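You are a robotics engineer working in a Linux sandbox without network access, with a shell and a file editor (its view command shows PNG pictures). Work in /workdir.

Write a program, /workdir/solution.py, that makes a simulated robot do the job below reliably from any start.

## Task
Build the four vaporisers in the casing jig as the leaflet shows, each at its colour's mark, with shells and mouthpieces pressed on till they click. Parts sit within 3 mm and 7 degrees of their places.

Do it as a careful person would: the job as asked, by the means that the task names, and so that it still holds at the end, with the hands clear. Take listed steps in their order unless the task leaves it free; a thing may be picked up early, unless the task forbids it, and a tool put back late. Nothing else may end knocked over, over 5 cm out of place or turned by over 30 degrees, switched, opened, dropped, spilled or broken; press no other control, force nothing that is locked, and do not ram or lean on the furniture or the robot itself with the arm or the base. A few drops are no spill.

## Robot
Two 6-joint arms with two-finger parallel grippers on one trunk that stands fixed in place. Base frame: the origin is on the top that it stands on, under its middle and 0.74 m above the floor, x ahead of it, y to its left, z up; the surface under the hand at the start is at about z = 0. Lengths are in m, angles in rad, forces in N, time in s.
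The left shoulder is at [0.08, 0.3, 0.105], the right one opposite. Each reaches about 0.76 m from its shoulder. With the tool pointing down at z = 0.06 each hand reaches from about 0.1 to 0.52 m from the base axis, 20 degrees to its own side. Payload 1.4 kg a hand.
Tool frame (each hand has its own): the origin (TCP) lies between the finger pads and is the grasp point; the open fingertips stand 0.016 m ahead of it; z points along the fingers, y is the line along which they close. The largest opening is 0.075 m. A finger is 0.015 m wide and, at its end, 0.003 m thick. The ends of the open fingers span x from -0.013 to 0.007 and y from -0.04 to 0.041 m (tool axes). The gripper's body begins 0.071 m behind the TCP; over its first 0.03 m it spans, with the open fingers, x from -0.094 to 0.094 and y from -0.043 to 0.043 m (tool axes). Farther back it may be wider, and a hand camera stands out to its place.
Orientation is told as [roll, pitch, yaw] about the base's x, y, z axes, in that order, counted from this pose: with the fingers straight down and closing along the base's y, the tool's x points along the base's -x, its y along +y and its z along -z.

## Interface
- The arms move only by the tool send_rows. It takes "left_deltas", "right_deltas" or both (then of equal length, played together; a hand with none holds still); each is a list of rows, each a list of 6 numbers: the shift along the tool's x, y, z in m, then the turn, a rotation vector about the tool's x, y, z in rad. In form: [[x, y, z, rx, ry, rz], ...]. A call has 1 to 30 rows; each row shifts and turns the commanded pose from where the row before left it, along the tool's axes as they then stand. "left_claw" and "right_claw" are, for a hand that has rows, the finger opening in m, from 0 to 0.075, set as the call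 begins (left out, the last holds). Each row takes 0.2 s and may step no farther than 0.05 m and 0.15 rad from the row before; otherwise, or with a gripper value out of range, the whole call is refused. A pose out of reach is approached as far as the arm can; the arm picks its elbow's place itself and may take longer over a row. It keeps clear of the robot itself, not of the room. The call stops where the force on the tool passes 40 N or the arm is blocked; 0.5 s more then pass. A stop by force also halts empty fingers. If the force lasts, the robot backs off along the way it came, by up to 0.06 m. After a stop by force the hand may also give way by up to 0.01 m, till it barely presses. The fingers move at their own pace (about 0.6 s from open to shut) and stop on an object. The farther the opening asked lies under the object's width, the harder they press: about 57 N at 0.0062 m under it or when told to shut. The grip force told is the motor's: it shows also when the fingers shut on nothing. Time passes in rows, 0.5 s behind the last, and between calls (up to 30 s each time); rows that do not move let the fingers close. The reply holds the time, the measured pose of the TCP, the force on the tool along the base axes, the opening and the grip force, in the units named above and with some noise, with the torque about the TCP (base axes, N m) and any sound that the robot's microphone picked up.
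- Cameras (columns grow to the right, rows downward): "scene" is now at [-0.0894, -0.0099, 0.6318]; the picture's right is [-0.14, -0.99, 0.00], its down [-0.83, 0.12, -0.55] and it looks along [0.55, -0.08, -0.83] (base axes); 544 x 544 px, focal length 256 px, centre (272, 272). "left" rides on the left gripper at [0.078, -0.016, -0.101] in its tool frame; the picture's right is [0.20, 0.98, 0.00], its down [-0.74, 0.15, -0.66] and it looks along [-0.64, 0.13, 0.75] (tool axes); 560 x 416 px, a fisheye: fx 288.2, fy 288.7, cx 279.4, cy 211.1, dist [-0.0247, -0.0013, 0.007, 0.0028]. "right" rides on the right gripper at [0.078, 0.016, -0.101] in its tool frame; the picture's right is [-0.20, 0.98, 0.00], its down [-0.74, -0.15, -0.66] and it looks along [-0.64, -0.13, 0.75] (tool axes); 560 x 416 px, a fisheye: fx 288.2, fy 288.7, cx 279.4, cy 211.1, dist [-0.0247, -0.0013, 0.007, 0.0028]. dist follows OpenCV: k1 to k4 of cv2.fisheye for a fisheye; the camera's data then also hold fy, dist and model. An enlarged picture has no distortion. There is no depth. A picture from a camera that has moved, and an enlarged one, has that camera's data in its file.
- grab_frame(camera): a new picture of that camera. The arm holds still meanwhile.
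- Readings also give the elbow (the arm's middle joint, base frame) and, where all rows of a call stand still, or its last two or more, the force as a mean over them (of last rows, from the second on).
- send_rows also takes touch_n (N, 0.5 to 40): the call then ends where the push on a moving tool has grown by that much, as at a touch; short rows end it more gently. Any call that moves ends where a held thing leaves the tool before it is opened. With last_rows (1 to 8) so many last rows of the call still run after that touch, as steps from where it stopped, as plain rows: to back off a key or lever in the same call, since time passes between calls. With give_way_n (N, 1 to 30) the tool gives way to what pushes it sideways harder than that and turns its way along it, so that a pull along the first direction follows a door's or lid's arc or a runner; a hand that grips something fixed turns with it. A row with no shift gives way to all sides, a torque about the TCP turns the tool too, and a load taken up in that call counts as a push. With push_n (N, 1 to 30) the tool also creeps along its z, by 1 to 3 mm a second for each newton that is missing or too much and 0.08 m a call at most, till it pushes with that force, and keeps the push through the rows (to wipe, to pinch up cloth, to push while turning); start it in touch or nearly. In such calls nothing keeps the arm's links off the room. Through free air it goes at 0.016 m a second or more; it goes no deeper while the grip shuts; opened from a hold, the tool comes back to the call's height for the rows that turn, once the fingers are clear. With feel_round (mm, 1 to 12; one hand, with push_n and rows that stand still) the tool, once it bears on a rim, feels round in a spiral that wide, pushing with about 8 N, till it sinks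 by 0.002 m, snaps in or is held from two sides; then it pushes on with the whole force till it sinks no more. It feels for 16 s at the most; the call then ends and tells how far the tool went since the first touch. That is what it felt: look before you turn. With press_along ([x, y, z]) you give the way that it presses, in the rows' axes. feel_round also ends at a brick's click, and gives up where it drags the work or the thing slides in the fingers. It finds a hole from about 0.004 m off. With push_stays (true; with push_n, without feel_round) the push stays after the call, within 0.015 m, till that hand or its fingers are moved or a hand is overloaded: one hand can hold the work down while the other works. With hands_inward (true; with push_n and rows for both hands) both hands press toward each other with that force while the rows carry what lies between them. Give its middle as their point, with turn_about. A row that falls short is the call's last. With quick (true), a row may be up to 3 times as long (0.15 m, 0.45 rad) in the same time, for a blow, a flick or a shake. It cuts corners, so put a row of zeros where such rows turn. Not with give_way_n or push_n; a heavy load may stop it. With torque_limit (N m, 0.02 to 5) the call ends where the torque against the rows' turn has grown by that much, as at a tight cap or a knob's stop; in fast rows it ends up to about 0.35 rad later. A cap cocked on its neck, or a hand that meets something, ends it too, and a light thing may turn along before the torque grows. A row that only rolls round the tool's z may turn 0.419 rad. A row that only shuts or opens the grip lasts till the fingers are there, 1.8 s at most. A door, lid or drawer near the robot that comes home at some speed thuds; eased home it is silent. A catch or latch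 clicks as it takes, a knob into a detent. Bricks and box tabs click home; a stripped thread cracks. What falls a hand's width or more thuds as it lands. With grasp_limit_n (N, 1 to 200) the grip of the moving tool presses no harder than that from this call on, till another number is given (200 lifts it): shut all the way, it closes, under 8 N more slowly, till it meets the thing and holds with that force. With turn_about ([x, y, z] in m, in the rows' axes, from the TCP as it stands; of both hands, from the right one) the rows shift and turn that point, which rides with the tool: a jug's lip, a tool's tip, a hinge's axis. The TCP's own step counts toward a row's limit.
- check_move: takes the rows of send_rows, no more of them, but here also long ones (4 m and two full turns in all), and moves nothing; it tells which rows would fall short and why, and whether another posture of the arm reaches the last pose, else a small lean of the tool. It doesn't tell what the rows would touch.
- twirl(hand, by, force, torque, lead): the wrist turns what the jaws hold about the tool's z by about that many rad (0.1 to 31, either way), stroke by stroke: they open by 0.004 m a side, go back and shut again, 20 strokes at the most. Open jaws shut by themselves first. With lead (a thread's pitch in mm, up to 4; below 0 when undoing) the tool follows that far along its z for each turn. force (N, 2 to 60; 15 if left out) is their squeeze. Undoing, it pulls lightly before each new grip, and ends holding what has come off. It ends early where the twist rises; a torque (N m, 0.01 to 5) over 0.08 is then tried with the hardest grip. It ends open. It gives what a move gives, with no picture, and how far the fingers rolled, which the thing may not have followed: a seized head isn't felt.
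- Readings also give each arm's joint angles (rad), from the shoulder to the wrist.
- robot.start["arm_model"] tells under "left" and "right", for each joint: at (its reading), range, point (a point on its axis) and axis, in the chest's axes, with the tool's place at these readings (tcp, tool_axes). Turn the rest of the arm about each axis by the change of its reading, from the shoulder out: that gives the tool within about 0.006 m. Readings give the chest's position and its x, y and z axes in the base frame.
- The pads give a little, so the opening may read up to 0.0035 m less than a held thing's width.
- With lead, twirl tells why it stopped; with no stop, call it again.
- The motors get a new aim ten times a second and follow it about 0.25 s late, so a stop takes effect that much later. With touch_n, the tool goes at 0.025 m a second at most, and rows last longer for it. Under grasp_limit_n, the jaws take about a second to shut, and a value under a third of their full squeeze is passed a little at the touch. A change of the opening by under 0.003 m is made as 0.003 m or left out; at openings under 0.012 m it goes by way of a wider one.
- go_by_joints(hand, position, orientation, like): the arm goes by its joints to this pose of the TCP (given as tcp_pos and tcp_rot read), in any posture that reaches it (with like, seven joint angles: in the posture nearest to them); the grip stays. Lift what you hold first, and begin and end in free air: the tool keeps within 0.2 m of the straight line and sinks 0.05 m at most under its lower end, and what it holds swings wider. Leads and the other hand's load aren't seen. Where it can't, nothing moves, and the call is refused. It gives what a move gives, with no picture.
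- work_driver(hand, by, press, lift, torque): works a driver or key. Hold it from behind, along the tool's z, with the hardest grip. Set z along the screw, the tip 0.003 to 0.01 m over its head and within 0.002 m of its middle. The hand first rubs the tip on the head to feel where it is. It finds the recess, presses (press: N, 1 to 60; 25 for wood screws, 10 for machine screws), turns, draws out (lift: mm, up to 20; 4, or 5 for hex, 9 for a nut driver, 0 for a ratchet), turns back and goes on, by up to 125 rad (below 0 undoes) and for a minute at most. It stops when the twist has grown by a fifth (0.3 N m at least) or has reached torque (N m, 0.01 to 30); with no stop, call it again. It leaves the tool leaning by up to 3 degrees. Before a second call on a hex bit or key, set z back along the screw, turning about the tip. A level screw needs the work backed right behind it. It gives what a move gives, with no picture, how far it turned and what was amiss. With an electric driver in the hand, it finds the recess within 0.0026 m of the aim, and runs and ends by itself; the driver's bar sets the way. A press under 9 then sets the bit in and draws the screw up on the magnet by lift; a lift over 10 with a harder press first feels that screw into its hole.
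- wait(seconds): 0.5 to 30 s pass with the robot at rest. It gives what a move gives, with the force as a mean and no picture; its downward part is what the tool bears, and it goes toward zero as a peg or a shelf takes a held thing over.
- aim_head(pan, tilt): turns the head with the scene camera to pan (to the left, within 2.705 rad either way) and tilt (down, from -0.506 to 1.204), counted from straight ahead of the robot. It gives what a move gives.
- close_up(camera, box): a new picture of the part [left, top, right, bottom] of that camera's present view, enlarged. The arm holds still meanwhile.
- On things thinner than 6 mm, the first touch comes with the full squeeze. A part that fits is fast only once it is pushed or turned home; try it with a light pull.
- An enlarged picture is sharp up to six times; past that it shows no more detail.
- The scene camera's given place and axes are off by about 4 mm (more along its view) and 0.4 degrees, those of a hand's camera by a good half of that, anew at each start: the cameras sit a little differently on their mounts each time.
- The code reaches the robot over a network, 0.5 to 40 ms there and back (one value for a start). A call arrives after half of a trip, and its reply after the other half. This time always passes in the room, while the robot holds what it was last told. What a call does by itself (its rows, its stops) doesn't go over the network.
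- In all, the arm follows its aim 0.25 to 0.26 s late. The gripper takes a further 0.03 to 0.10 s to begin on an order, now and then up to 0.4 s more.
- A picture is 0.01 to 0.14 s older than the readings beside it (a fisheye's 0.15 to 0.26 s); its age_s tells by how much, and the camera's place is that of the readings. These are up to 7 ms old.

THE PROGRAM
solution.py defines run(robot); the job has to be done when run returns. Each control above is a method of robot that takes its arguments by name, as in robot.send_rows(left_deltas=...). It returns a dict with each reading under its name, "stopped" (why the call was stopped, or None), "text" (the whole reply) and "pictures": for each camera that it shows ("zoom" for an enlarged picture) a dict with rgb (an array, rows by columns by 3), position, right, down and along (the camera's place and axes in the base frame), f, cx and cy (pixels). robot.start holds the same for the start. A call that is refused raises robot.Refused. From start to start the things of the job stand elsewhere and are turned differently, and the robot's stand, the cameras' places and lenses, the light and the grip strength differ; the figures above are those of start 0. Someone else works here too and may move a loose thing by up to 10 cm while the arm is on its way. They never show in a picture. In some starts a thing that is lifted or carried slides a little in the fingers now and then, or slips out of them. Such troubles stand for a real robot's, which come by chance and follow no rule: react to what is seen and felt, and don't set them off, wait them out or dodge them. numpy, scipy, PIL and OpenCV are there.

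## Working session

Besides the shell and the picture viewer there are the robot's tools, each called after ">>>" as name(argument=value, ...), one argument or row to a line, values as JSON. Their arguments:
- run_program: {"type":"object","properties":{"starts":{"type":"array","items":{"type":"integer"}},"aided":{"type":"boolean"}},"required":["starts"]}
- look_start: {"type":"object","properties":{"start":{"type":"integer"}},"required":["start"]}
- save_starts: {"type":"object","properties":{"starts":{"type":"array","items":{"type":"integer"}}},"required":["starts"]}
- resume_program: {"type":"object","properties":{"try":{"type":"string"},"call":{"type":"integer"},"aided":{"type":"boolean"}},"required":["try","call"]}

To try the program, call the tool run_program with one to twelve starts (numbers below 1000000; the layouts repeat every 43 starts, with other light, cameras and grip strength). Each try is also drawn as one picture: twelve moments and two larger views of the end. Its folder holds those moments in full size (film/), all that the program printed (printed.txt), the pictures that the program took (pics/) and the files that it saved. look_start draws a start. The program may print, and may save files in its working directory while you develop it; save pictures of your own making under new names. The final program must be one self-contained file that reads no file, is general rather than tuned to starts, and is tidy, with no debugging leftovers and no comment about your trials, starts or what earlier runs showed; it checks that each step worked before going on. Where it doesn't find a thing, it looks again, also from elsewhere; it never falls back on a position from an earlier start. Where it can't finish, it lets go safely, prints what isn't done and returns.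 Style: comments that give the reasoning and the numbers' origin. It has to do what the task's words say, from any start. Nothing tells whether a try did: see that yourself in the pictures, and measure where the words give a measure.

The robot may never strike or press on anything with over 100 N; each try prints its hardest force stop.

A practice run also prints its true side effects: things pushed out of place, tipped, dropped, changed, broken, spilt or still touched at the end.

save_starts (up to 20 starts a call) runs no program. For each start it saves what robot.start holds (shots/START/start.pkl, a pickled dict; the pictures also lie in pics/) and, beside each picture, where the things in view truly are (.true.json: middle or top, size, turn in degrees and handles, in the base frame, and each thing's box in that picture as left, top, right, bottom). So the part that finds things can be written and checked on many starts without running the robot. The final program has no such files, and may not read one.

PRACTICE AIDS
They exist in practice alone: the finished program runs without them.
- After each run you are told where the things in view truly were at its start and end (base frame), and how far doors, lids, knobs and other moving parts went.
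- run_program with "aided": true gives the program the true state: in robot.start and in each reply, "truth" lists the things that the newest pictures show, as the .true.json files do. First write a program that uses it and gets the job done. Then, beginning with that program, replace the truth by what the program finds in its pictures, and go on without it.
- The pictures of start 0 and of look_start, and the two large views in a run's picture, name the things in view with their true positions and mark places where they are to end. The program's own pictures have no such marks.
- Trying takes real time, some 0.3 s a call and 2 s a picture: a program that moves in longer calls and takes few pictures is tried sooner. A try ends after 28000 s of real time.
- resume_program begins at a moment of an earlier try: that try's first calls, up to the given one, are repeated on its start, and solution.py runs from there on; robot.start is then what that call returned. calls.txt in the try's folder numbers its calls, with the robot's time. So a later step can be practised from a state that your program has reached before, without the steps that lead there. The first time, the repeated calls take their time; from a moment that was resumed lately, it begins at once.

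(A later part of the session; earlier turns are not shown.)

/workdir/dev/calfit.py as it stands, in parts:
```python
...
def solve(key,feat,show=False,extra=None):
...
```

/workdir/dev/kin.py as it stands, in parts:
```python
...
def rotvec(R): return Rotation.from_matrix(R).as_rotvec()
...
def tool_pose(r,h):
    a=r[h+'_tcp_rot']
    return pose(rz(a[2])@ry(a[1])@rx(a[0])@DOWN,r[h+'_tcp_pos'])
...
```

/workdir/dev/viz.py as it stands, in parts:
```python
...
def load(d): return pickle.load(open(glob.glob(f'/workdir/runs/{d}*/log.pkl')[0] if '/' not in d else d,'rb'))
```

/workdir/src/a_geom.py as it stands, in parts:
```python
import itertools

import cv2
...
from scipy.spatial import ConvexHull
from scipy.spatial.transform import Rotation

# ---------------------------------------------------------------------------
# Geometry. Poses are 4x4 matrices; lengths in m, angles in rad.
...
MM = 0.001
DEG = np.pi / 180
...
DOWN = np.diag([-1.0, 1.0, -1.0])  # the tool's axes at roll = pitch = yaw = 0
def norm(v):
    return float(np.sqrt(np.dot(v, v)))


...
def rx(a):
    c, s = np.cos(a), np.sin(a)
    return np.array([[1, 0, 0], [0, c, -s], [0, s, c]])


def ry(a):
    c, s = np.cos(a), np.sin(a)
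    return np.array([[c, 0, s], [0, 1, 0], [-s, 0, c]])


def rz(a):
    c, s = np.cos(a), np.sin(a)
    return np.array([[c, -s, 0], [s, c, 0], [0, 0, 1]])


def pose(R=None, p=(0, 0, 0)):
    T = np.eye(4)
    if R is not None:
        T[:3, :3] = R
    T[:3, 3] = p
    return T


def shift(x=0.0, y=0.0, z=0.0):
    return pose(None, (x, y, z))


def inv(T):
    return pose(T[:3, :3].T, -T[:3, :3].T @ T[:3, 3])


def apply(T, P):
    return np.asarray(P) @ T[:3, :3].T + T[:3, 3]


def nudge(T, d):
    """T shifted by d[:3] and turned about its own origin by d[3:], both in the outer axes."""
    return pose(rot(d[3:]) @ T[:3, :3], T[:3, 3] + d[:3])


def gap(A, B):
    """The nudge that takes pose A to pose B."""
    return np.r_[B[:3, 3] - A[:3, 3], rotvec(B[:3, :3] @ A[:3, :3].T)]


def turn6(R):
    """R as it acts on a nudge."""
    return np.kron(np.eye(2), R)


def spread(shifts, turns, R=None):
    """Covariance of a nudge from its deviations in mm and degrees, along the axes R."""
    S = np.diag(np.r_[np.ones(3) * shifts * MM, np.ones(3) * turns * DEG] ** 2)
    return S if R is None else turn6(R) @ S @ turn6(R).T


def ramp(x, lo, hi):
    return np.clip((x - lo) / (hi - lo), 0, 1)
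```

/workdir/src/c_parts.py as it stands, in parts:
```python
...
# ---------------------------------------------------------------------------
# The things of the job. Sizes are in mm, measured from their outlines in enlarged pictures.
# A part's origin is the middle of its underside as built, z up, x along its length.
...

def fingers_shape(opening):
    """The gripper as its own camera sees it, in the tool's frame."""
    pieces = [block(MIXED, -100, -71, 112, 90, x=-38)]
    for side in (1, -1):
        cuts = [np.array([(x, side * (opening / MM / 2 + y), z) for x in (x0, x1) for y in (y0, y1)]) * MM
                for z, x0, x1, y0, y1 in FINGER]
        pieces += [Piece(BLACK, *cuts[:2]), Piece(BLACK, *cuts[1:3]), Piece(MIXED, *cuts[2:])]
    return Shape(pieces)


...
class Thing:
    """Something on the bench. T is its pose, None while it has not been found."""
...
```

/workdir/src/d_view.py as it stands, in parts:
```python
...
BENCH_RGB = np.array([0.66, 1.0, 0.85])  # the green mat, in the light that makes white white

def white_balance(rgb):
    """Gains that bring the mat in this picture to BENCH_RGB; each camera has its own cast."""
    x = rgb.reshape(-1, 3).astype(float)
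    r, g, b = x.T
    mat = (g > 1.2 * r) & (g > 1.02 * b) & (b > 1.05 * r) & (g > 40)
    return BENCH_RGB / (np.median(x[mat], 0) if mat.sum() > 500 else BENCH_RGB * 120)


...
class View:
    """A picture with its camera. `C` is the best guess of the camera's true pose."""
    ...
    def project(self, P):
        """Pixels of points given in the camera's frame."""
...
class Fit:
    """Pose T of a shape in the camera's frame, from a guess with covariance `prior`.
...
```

```bash
cd /workdir
python3 - <<'EOF'
import sys; sys.path.insert(0,'/workdir/dev')
from kin import *
import pickle
np.set_printoptions(precision=2,suppress=True,linewidth=200)
for s in (0,11):
    L=pickle.load(open(f'/workdir/runs/008_start{s}/log.pkl','rb'))
    for i,e in enumerate(L):
        if e['tag']=='touch':
            for f in L[i-1:i+6]:
                T=tool_pose(f['r'],'right'); C=f['cmd']
                print(f['tag'],(T[:3,3]*1e3).round(1),'lag',((T[:3,3]-C[:3,3])*1e3).round(1),(rotvec(T[:3,:3]@C[:3,:3].T)*57).round(1),np.array(f['r'].get('right_mean force',f['r']['right_ft_force'])).round(0),f['r']['clock'])
            print()
print(L[-3]['r']['text'][-500:]); print([k for k in L[-3]['r']])
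EOF
```

```text
still [ 346.8 -444.7   49.8] lag [-0.  -1.  -1.2] [-0.1  0.2 -0.2] [-0.  0. -1.] 104.2
touch [ 345.2 -445.    17.1] lag [-1.6 -1.3 26.1] [-0.3  0.2 -0.1] [-0.  0.  0.] 106.9
still [ 345.2 -445.    17.1] lag [0. 0. 0.] [ 0.  -0.1 -0. ] [-1.  0.  0.] 107.8
push [ 344.4 -445.3   15. ] lag [-0.8 -0.3 -2.1] [-0.  -0.  -0.1] [ 2.  1. 19.] 111.4
still [ 344.4 -445.3   15. ] lag [0. 0. 0.] [0. 0. 0.] [ 3.  1. 21.] 112.3
up [ 349.3 -444.3  132.9] lag [ 2.5 -0.6 -7.1] [ 0.1 -0.4 -0.1] [ 2. -0.  0.] 114.2
long [ 339.1 -302.8  454.7] lag [ 0.9 -2.8 -8.7] [0.4 0.1 0.1] [-0.  0. -2.] 117.1

still [ 310.3 -386.5   43.2] lag [ 2.4  1.1 -7.8] [ 0.6 -0.3  0.2] [-0. -0. -1.] 152.0
touch [ 308.9 -385.4   15. ] lag [ 1.   2.2 24. ] [ 0.6 -0.3  0.2] [-1.  0.  0.] 154.4
still [ 308.9 -385.4   15. ] lag [0. 0. 0.] [0. 0. 0.] [-1. -0.  1.] 155.3
push [ 308.2 -385.    13.5] lag [-0.7  0.4 -1.5] [ 0.3  0.  -0.1] [-5. -1. 20.] 158.9
still [ 308.2 -385.    13.5] lag [0. 0. 0.] [0. 0. 0.] [-5. -1. 20.] 159.8
up [ 309.3 -384.7  133.5] lag [ 1.4  2.9 -6.5] [-0.2 -0.2  0.2] [-1. -0. -1.] 161.7
long [ 339.  -295.8  455.8] lag [ 0.8  4.2 -7.6] [-0.5  0.3  0.1] [ 0.  1. -2.] 164.2

still [ 364.4 -351.4   42. ] lag [ 0.8 -1.7 -6. ] [-0.5  0.1 -0. ] [-0.  0. -0.] 200.8
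touch [ 363.5 -351.    16. ] lag [-0.1 -1.3 28. ] [-0.5  0.   0.1] [0. 0. 0.] 203.0
still [ 363.5 -351.    16. ] lag [0. 0. 0.] [0. 0. 0.] [-1.  0.  0.] 203.9
push [ 363.1 -350.4   14.3] lag [-0.4  0.6 -1.7] [ 0.1 -0.1  0. ] [ 3. -1. 19.] 207.4
still [ 363.1 -350.4   14.3] lag [0. 0. 0.] [0. 0. 0.] [ 3. -0. 20.] 208.4
up [ 364.5 -350.2  134.6] lag [ 0.9 -0.5 -5.4] [-0.   0.  -0.1] [-2.  0.  0.] 210.3
long [ 340.2 -298.6  454.4] lag [ 2.   1.4 -9. ] [-0.1  0.4 -0.2] [-0. -0.  2.] 212.8

still [ 179.4 -351.2   46.5] lag [-0.8 -0.5 -1.5] [-0.2  0.  -0.1] [ 0.  0. -1.] 102.3
touch [ 178.9 -351.    16.7] lag [-1.3 -0.3 28.7] [-0.1  0.2 -0.1] [-1.  1.  1.] 104.8
still [ 178.8 -351.    16.7] lag [-0.1  0.   0. ] [0. 0. 0.] [-0.  1.  2.] 105.7
push [ 177.8 -350.7   15. ] lag [-1.1  0.3 -1.7] [0.1 0.5 0.1] [ 1.  3. 20.] 109.2
still [ 177.8 -350.7   15. ] lag [0. 0. 0.] [0. 0. 0.] [ 1.  3. 17.] 110.1
up [ 180.6 -351.7  136.2] lag [ 0.4 -1.  -3.8] [-0.3 -0.6 -0.1] [ 0. -0. -2.] 112.1
long [ 337.6 -299.7  459.7] lag [-0.6  0.3 -3.7] [-0.4 -0.3  0.2] [-1. -0. -2.] 115.0

still [ 167.6 -155.9   47. ] lag [ 1.  -0.4 -4. ] [ 0.  -0.4  0.2] [ 0. -0. -0.] 151.0
touch [ 167.9 -156.3   17.3] lag [ 1.3 -0.8 26.3] [ 0.1 -0.3  0. ] [-1.  0.  1.] 153.6
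still [ 168.2 -156.4   17.3] lag [ 0.3 -0.1  0. ] [0. 0. 0.] [-1. -0. -0.] 154.5
push [ 167.5 -156.4   16.1] lag [-0.4 -0.1 -1.2] [0.1 0.1 0.2] [ 0. -1. 19.] 158.0
still [ 167.5 -156.4   16.1] lag [0. 0. 0.] [0. 0. 0.] [ 0. -1. 20.] 158.9
up [ 167.  -155.1  134.6] lag [ 0.4  0.4 -5.4] [ 0.2 -0.3  0.1] [-0. -1. -0.] 160.9
long [ 335.8 -297.1  462.1] lag [-2.4  2.9 -1.3] [-0.3 -0.3 -0.3] [-0. -0.  2.] 164.6

still [ 186.2 -282.2   46.9] lag [ 1.8  0.8 -4.1] [-0.1 -0.5  0. ] [-0. -1. -1.] 199.2
touch [ 186.4 -282.6   14.1] lag [ 2.   0.4 23.1] [-0.2 -0.5 -0.1] [-0.  0.  1.] 201.8
still [ 186.4 -282.6   14.1] lag [0. 0. 0.] [0. 0. 0.] [-1. -0.  2.] 202.8
push [ 184.7 -282.7   11.2] lag [-1.7 -0.1 -2.9] [-0.1  0.5  0.1] [-7. -1. 25.] 203.7
still [ 184.7 -282.8   11.2] lag [ 0.  -0.1  0. ] [0. 0. 0.] [-7. -1. 30.] 204.6
up [ 186.  -284.6   28.1] lag [   1.6   -1.6 -111.9] [-0.2 -0.4 -0.2] [-1.  0. -1.] 205.5
long [ 337.5 -301.1  351.8] lag [  -0.7   -1.1 -111.6] [ 0.1 -0.4 -0.4] [-0. -1. -2.] 207.8

047, -0.393, -0.417]
right_ft_force: [-7.3, -0.8, 29.3]
right_mean force: [-7.48, -0.66, 30.14]
right_ft_torque: [0.04, 0.03, -0.01]
right_gripper_width: 0.0
right_grasp_force: 45.2
right_joint angles: [0.188, -0.822, 0.0, 2.766, 0.841, 1.751, 0.564]
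right_elbow: [-0.1102, -0.3331, 0.2849]
right joints allow a turn about the tool's z of: [0.524, 0.0]
chest position: [0.0001, 0.0, 0.1051]
chest axes: [[1.0, 0.0, 0.0002], [0.0, 1.0, -0.0003], [-0.0002, 0.0003, 1.0]]
head pan, tilt: [-0.136, 1.189]
['stopped', 'text', 'clock', 'left_tcp_pos', 'left_tcp_rot', 'left_ft_force', 'left_mean force', 'left_ft_torque', 'left_gripper_width', 'left_grasp_force', 'left_joint angles', 'left_elbow', 'right_tcp_pos', 'right_tcp_rot', 'right_ft_force', 'right_mean force', 'right_ft_torque', 'right_gripper_width', 'right_grasp_force', 'right_joint angles', 'right_elbow', "right joints allow a turn about the tool's z of", 'chest position', 'chest axes', 'head pan, tilt']
```

```bash
cd /workdir && python3 - <<'EOF'
import pickle
L=pickle.load(open(f'/workdir/runs/008_start11/log.pkl','rb'))
for e in L[-5:]: print(e['tag'],e['r']['stopped'],'|',e['r']['text'].split('clock')[0][:400])
seen=set()
for s in (0,6,10,11):
    for e in pickle.load(open(f'/workdir/runs/008_start{s}/log.pkl','rb')):
        t=e['r']['text'].split('clock')[0][:300]
        if t[:25] not in seen: seen.add(t[:25]); print(s,e['tag'],repr(e['r']['stopped']),'|',t)
print(L[-3]['r']['text'].split('right_elbow')[1])
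EOF
```

```text
still None | 
push None | 
still None | 
up None | 
long None | 
0 still None | 
: [-0.1102, -0.3331, 0.2849]
right joints allow a turn about the tool's z of: [0.524, 0.0]
chest position: [0.0001, 0.0, 0.1051]
chest axes: [[1.0, 0.0, 0.0002], [0.0, 1.0, -0.0003], [-0.0002, 0.0003, 1.0]]
head pan, tilt: [-0.136, 1.189]
```

View /workdir/runs/008_start11/film.png

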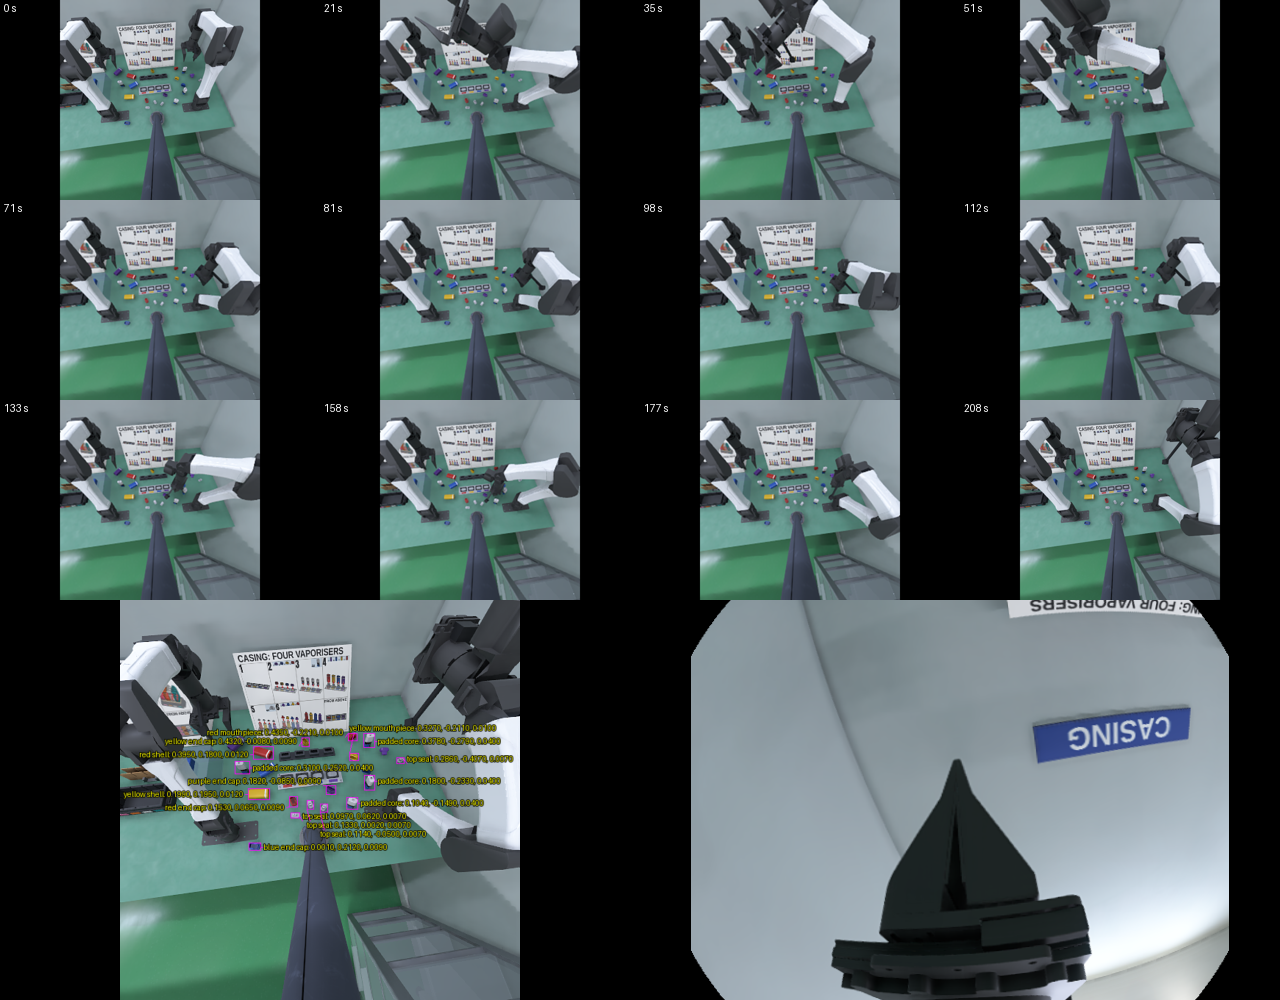

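```bash
cd /workdir && python3 - <<'EOF'
import pickle,re
L=pickle.load(open(f'/workdir/runs/008_start11/log.pkl','rb'))
for e in L[-4:-1]: print(e['tag'],[l for l in e['r']['text'].split('\n') if not re.match(r'(left|right)_|clock|chest|head',l)])
seen=set()
for s in (0,6,10,11):
    for e in pickle.load(open(f'/workdir/runs/008_start{s}/log.pkl','rb')):
        for l in e['r']['text'].split('\n'):
            if not re.match(r'(left|right)_|clock|chest|head',l) and l[:25] not in seen: seen.add(l[:25]); print(s,e['tag'],l[:300])
EOF
tail -5 runs/008_start11/calls.txt; grep -v "^left\|^right\|^clock" runs/008_start11/printed.txt | cut -c1-200
```

```text
push ["right hand out of reach, approached as far as the arm can: row 2 (row 2: the arm would meet the robot's body; short by 0.0 m and 0.0 rad)", "right joints allow a turn about the tool's z of: [0.524, 0.0]"]
still ["right joints allow a turn about the tool's z of: [0.524, 0.0]"]
up ["right hand out of reach, approached as far as the arm can: row 2 (row 2: the arm would meet the robot's body; short by 0.015 m and 0.0 rad)", "right joints allow a turn about the tool's z of: [0.175, 0.0]"]
0 still right joints allow a turn about the tool's z of: [2.094, -2.094]
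0 touch stopped in row 11 (right hand): the force on the tool changed by as much as was asked; the commanded pose now lies on the row's line, as far along as the tool got
0 touch stopped in row 10 (right hand): the force on the tool changed by as much as was asked; the commanded pose now lies on the row's line, as far along as the tool got
0 touch stopped in row 9 (right hand): the force on the tool changed by as much as was asked; the commanded pose now lies on the row's line, as far along as the tool got
10 touch stopped in row 8 (right hand): the force on the tool changed by as much as was asked; the commanded pose now lies on the row's line, as far along as the tool got
10 push stops so far: 1, the hardest at 42 N
10 push stopped in row 3 (right hand): the force on the tool passed its limit at 42 N (the readings are from after the stop); the commanded pose is now the measured one
11 touch right hand out of reach, approached as far as the arm can: row 11 (row 11: the arm would meet the robot's body; short by 0.004 m and 0.0 rad)
157 202.8 s send_rows
158 203.7 s send_rows
159 204.6 s send_rows
160 205.5 s send_rows
161 207.8 s send_rows
spot [ 0.1802 -0.3507  0.02  ] 0.04791325403112733
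touch stopped in row 10 (right hand): the force on the tool changed by as much as was asked; the commanded pose now lies on the row's line, as far along as the tool got
spot [ 0.1666 -0.1555  0.02  ] 0.047288938351595644
touch stopped in row 10 (right hand): the force on the tool changed by as much as was asked; the commanded pose now lies on the row's line, as far along as the tool got
spot [ 0.1844 -0.283   0.02  ] 0.04785965062190684
touch stopped in row 11 (right hand): the force on the tool changed by as much as was asked; the commanded pose now lies on the row's line, as far along as the tool got
```

```bash
cd /workdir
cat > src/f_arm.py <<'EOF'
from e_find import *  # DEV

# ---------------------------------------------------------------------------
# The arms. Links and ranges are those of robot.start["arm_model"]; all six joints
# stand at zero with the arm straight up, and functions take stacks of postures.
# ---------------------------------------------------------------------------
AXES = (2, 1, 1, 1, 0, 2)
LINKS = np.array([(0, 0, 0), (20, 0, 0), (0, 0, 264), (-60, 0, 245), (0, 0, 73.9), (0, 0, 0)]) * MM
FLANGE = shift(44 * MM, 0, 166.4 * MM)
KINK = np.arctan2(60, 245)  # the elbow's angle when the arm is stretched
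# Each range is cut short of its stop, and the elbow's of the stretched arm.
LOWEST = np.array([-2.5, -1.45, KINK + 0.25, -1.5, -1.42, -2.0])
HIGHEST = np.array([2.5, 1.95, 2.98, 1.5, 1.42, 2.0])
PARKED = np.array([0, -0.45, 1.3, 0.9, 0, 0])  # folded high over its own foot
# Rough weights (link, place along it in m, kg): only the way they bend the joints counts.
WEIGHTS = ((1, 0.13, 1.2), (2, 0.13, 1.0), (3, 0.05, 0.45), (4, 0.0, 0.4), (5, 0.07, 0.7))
WIDE = 75 * MM


class Trouble(Exception):
    """A step went wrong in a way that a new look at the bench may mend."""


def link_frames(foot, Q):
    """The pose of each link and, last, of the tool."""
    frames, T = [], foot
    for j, axis in enumerate(AXES):
        a, b = (axis + 1) % 3, (axis + 2) % 3
        M = np.zeros(Q.shape[:-1] + (4, 4)) + shift(*LINKS[j])
        M[..., a, a] = M[..., b, b] = np.cos(Q[..., j])
        M[..., b, a] = np.sin(Q[..., j])
        M[..., a, b] = -M[..., b, a]
        T = T @ M
        frames.append(T)
    return frames + [T @ FLANGE]


def joints_for(foot, T):
    """The joint angles that put the tool at T; NaN where it is too far."""
    T = inv(foot) @ T
    R = T[..., :3, :3]
    wrist = T[..., :3, 3] - R @ FLANGE[:3, 3]
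    swing = np.arctan2(wrist[..., 1], wrist[..., 0])
    c, s = np.cos(swing)[..., None], np.sin(swing)[..., None]
    outward, across = c * R[..., 0, :] + s * R[..., 1, :], c * R[..., 1, :] - s * R[..., 0, :]
    pitch = (np.arctan2(outward[..., 2], R[..., 2, 2]) + 1) % (2 * np.pi) - 1
    x = np.hypot(wrist[..., 0], wrist[..., 1]) - LINKS[1, 0] - LINKS[4, 2] * np.sin(pitch)
    z = wrist[..., 2] - LINKS[4, 2] * np.cos(pitch)
    upper, fore = LINKS[2, 2], norm(LINKS[3])
    cosine = (x * x + z * z - upper ** 2 - fore ** 2) / (2 * upper * fore)
    bend = np.arccos(np.where(np.abs(cosine) <= 1, cosine, np.nan))
    shoulder = np.arctan2(x, z) - np.arctan2(fore * np.sin(bend), upper + fore * np.cos(bend))
    return np.stack([swing, shoulder, bend + KINK, pitch - shoulder - bend - KINK,
                     -np.arcsin(np.clip(across[..., 2], -1, 1)), np.arctan2(across[..., 0], across[..., 1])], -1)


def gravity_torques(Q):
    """What the arm's weight puts on the four middle joints (N m)."""
    frames = link_frames(np.eye(4), Q)
    torques = np.zeros(Q.shape[:-1] + (4,))
    for link, along, mass in WEIGHTS:
        for j in range(1, min(link, 4) + 1):
            lever = frames[link][..., :3, 3] + along * frames[link][..., :3, 2] - frames[j][..., :3, 3]
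            axis = frames[j][..., :3, AXES[j]]
            torques[..., j - 1] += 9.81 * mass * (lever[..., 0] * axis[..., 1] - lever[..., 1] * axis[..., 0])
    return torques


def between(A, B, step, turn=0.1):
    """Poses on the straight way from A to B, without A."""
    d = gap(A, B)
    n = max(1, int(np.ceil(max(norm(d[:3]) / step, norm(d[3:]) / turn))))
    return [nudge(A, d * k / n) for k in range(1, n + 1)]


class Arm:
    """One arm, with what its camera has taught about where its readings are wrong.

    `errors` holds the nudge of the foot (6), the joints' offsets (6), the give of the four
    middle joints under the arm's weight (4) and the nudge of the camera on its mount (6);
    `doubt` is their covariance. Postures and poses are true ones unless called readings.
    """

    # The offsets give the 2 to 6 degrees that the hand is said to be off; most of it is in the wrist.
    DOUBT = np.diag(np.r_[np.array([6, 6, 3]) * MM, np.array([0.4, 0.4, 0.6, 1, 1, 1.2, 3, 3, 3]) * DEG,
                          np.array([0.04, 0.04, 0.2, 0.5]) * DEG, [2.5 * MM] * 3, [0.3 * DEG] * 3] ** 2)
    GIVE = np.array([0.05, 0.05, 0.35, 0.9]) * DEG  # per N m, seen as the camera's sag over many postures
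    REST = spread(0.7, 0.2)  # what this model leaves unexplained

    def __init__(self, robot, hand):
        self.robot, self.hand, self.reply = robot, hand, robot.start
        self.side = 1 if hand == "left" else -1
        self.errors, self.doubt = np.r_[np.zeros(12), self.GIVE, np.zeros(6)], self.DOUBT.copy()
        self.read_foot = shift(0.06, 0.3 * self.side, 0.105)
        picture = robot.start["pictures"][hand]
        self.gains = white_balance(picture["rgb"], BENCH_RGB / 120)
        self.lens = View(picture, self.gains)
        self.told_mount = inv(self.reading) @ self.lens.C
        self.aim = self.reading  # the commanded pose, by dead reckoning
        self.opening = WIDE
        self.held = self.in_hand = None  # the part in the fingers, and its pose in the tool's frame
        self.sounds = []

    def read(self, name):
        return self.reply[f"{self.hand}_{name}"]

    @property
    def reading(self):
        roll, pitch, yaw = self.read("tcp_rot")
        return pose(rz(yaw) @ ry(pitch) @ rx(roll) @ DOWN, self.read("tcp_pos"))

    @property
    def force(self):
        return np.array(self.reply.get(f"{self.hand}_mean force", self.read("ft_force")))

    @property
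    def foot(self):
        return nudge(self.read_foot, self.errors[:6])

    @property
    def mount(self):
        return nudge(self.told_mount, self.errors[16:])

    @property
    def posture(self):
        Q = joints_for(self.read_foot, self.reading)
        return Q + self.bend(Q, self.errors)

    @property
    def tool(self):
        return link_frames(self.foot, self.posture)[-1]

    @staticmethod
    def bend(Q, errors):
        """True joint angles less their readings."""
        bend = np.zeros(Q.shape) + errors[6:12]
        bend[..., 1:5] += errors[12:16] * gravity_torques(Q)
        return bend

    def camera(self, errors=None, Q=None):
        """The camera's pose, at the present or other joint readings."""
        errors = self.errors if errors is None else errors
        Q = joints_for(self.read_foot, self.reading) if Q is None else Q
        tool = link_frames(nudge(self.read_foot, errors[:6]), Q + self.bend(Q, errors))[-1]
        return tool @ nudge(self.told_mount, errors[16:])

    def as_read(self, Q):
        return Q - self.bend(Q - self.bend(Q, self.errors), self.errors)

    def strain(self, Q):
        """0 for a posture well inside the joints' ranges, up to 1 at their ends, inf beyond."""
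        Q = Q - self.errors[6:12]
        spare = np.minimum(Q - LOWEST, HIGHEST - Q).min(-1)
        return np.where(spare > 0, ramp(-spare, -0.25, 0) ** 2, np.inf)

    # -- Moving ---------------------------------------------------------------

    def send(self, poses, opening=None, **options):
        """Commands the poses one per row; returns why the arm stopped short, or None."""
        if opening is not None:
            self.opening = float(np.clip(opening, 0, WIDE))
            options[f"{self.hand}_claw"] = self.opening
        for first in range(0, len(poses), 30):
            start, chunk = self.aim, poses[first:first + 30]
            steps = [inv(A) @ B for A, B in zip([start, *chunk], chunk)]
            rows = [[float(x) for x in (*D[:3, 3], *rotvec(D[:3, :3]))] for D in steps]
            self.reply = self.robot.send_rows(**{f"{self.hand}_deltas": rows}, **options)
            self.aim, text = chunk[-1], self.reply["text"]
            self.sounds += [word for word in ("click", "thud") if word in text]
            dev.reply(self)  # DEV
            why = self.reply["stopped"] or ("out of reach" if "out of reach" in text else None)
            if why and "row's line" in text:
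                way = gap(start, self.aim)
                share = (self.reading - start)[:3, 3] @ way[:3] / (way[:3] @ way[:3] + 1e-12)
                self.aim = nudge(start, way * min(share, 1))
            elif why or "push_n" in options:
                self.aim = self.reading
            if why:
                return why
        return None

    def stay(self, rows=1, opening=None, **options):
        return self.send([self.aim] * rows, opening, **options)

    def follow(self, path, opening=None):
        """Goes through true postures, one per row."""
        lag = gap(self.aim, self.reading)
        if norm(lag[:3]) > 4 * MM or norm(lag[3:]) > 1.5 * DEG:  # more than friction explains
            self.aim = self.reading
        poses = [self.aim]
        for T in link_frames(self.read_foot, self.as_read(np.array(path)))[-1]:
            poses += between(poses[-1], T, 0.049, 0.148)
        why = self.send(poses[1:] + poses[-1:], opening)
        if why:
            raise Trouble(f"the {self.hand} arm stopped on its way: {why}")

    def reading_for(self, T):
        Q = joints_for(self.foot, T)
        if np.isnan(Q).any():
            raise Trouble(f"the {self.hand} arm is too short")
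        return link_frames(self.read_foot, self.as_read(Q))[-1]

    def line(self, T, step=12 * MM, opening=None, rest=0, **options):
        """Goes straight to T. The command keeps its present lead over the reading."""
        poses = between(self.aim, nudge(self.aim, gap(self.reading, self.reading_for(T))), step)
        return self.send(poses + poses[-1:] * rest, opening, **options)

    def settle(self, T, within=0.5 * MM, tries=3):
        """Friction leaves each move off by about 0.5 mm, at random: tries again till it is near."""
        for _ in range(tries):
            off = gap(self.tool, T)
            if norm(off[:3]) < within and norm(off[3:]) < 0.7 * DEG:
                break
            self.line(T)

    # -- Looking --------------------------------------------------------------

    def look(self, points=None, margin=0.0):
        """A picture that holds the points with a margin, enlarged if they allow it."""
        C, side = self.camera(), np.inf
        if points is not None:
            P = apply(inv(C), points)
            uv = self.lens.project(P)
            side = max(np.ptp(uv, axis=0).max() + 2 * margin * self.lens.f[0] / norm(P.mean(0)), 100)
        if side > self.lens.size.min():
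            picture = self.robot.grab_frame(camera=self.hand)["pictures"][self.hand]
        else:
            low = np.clip((uv.min(0) + uv.max(0) - side) / 2, 0, self.lens.size - side)
            box = [float(x) for x in (*low, *(low + side))]
            picture = self.robot.close_up(camera=self.hand, box=box)["pictures"]["zoom"]
        self.gains = white_balance(picture["rgb"], self.gains)
        return View(picture, self.gains, C)

    def screens(self):
        """The fingers and what they hold, as things that hide others from the camera."""
        tool = self.tool
        things = [Thing("fingers", fingers_shape(round(self.read("gripper_width"), 4)), tool)]
        return things + ([Thing("load", self.held.shape, tool @ self.in_hand)] if self.held else [])

    def slopes(self, seen):
        """How a pose in the camera's frame, seen(errors), changes with each of the errors."""
        now = seen(self.errors)
        return np.stack([gap(now, seen(self.errors + 1e-5 * e)) for e in np.eye(len(self.errors))], 1) / 1e-5

    def learn(self, slopes, prior, guess, fit):
        """A Kalman step on the errors, from a fit that began at guess +- prior."""
        lever = self.doubt @ slopes.T
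        self.errors = self.errors + lever @ np.linalg.solve(prior, gap(guess, fit.T))
        self.doubt = self.doubt - lever @ np.linalg.solve(np.eye(6) + fit.info @ prior, fit.info) @ lever.T
        self.doubt[:16, :16] += 5e-4 * self.DOUBT[:16, :16]  # never grow too sure of a rough model

    def learn_mount(self):
        """Finds the camera's place on the hand from the fingers' outline; True if that worked."""
        fingers = self.screens()[0]
        view = self.look(apply(fingers.T, np.vstack([p.corners for p in fingers.shape.pieces[1::3]])), 22 * MM)
        slopes = self.slopes(lambda errors: inv(nudge(self.told_mount, errors[16:])))
        guess, prior = inv(self.mount), slopes @ self.doubt @ slopes.T + spread(0.2, 0.1)
        slack = 1.5 * MM + 3 * np.sqrt(prior[0, 0])
        fit = Fit(view, fingers.shape, guess, prior, slack=slack)
        dev.fit(view, fit, "fingers")  # DEV
        if fit.support > 0.6:
            self.learn(slopes, prior, guess, fit)
        return fit.support > 0.6

    def find(self, view, shape, T, doubt, others, trust=0.65):
        """Fits a thing that is believed at T +- doubt, and learns from it if the fit is good.

        The result's `world` is where this arm has to go to meet the thing, its own errors
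        included, and `doubt` the covariance of that.
        """
        Q = joints_for(self.read_foot, self.reading)
        slopes = self.slopes(lambda errors: inv(self.camera(errors, Q)) @ T)
        back = inv(self.camera())
        R = turn6(back[:3, :3])
        guess, prior = back @ T, slopes @ self.doubt @ slopes.T + self.REST + R @ doubt @ R.T
        slack = 1.5 * MM + 2.5 * np.sqrt(prior[0, 0] + prior[1, 1])
        others = [(o.shape, back @ o.T) for o in list(others) + self.screens()]
        fit = Fit(view, shape, guess, prior, others, slack)
        off = gap(guess, fit.T)
        fit.surprise = float(np.sqrt(off @ np.linalg.solve(prior, off)))
        if fit.support > trust and fit.count > 40 and fit.surprise < 5:
            self.learn(slopes, prior, guess, fit)
        view.C = self.camera()
        fit.world = view.C @ fit.T
        fit.doubt = R.T @ np.linalg.inv(fit.info + np.linalg.inv(prior)) @ R
        return fit
EOF
python3 - <<'EOF'
import re
p='/workdir/src/d_view.py'; s=open(p).read()
s=s.replace('''def white_balance(rgb):
    """Gains that bring the mat in this picture to BENCH_RGB; each camera has its own cast."""''','''def white_balance(rgb, otherwise=BENCH_RGB / 120):
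    """Gains that bring the mat in this picture to BENCH_RGB; each camera has its own cast."""''')
s=s.replace("return BENCH_RGB / (np.median(x[mat], 0) if mat.sum() > 500 else BENCH_RGB * 120)","return BENCH_RGB / np.median(x[mat], 0) if mat.mean() > 0.03 else otherwise")
s=s.replace("otherwise=BENCH_RGB / 120","otherwise=np.full(3, 1 / 120)")
open(p,'w').write(s)
p='/workdir/src/f_arm.py'; s=open(p).read()
s=s.replace('white_balance(picture["rgb"], BENCH_RGB / 120)','white_balance(picture["rgb"])')
open(p,'w').write(s)
p='/workdir/src/c_parts.py'; s=open(p).read()
s=s.replace("def fingers_shape(opening):","@functools.lru_cache(maxsize=16)\ndef fingers_shape(opening):")
open(p,'w').write(s)
p='/workdir/src/a_geom.py'; s=open(p).read()
s=s.replace("import itertools\n","import functools\nimport itertools\n")
s=s.replace("from scipy.spatial.transform import Rotation\n","from scipy.spatial.transform import Rotation\nimport devlog as dev  # DEV\n")
open(p,'w').write(s)
EOF
grep -n "scene\|zoom\|aim_head" runs/004_start0/solution.py | head -20
```

```text
7:    g.r=robot.aim_head(pan=0.0,tilt=1.05); print(g.r['text'][-200:], list(g.r['pictures']))
8:    g.frame('scene')
11:            g.scene_at([x,y,0],0.19,'tile')
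```

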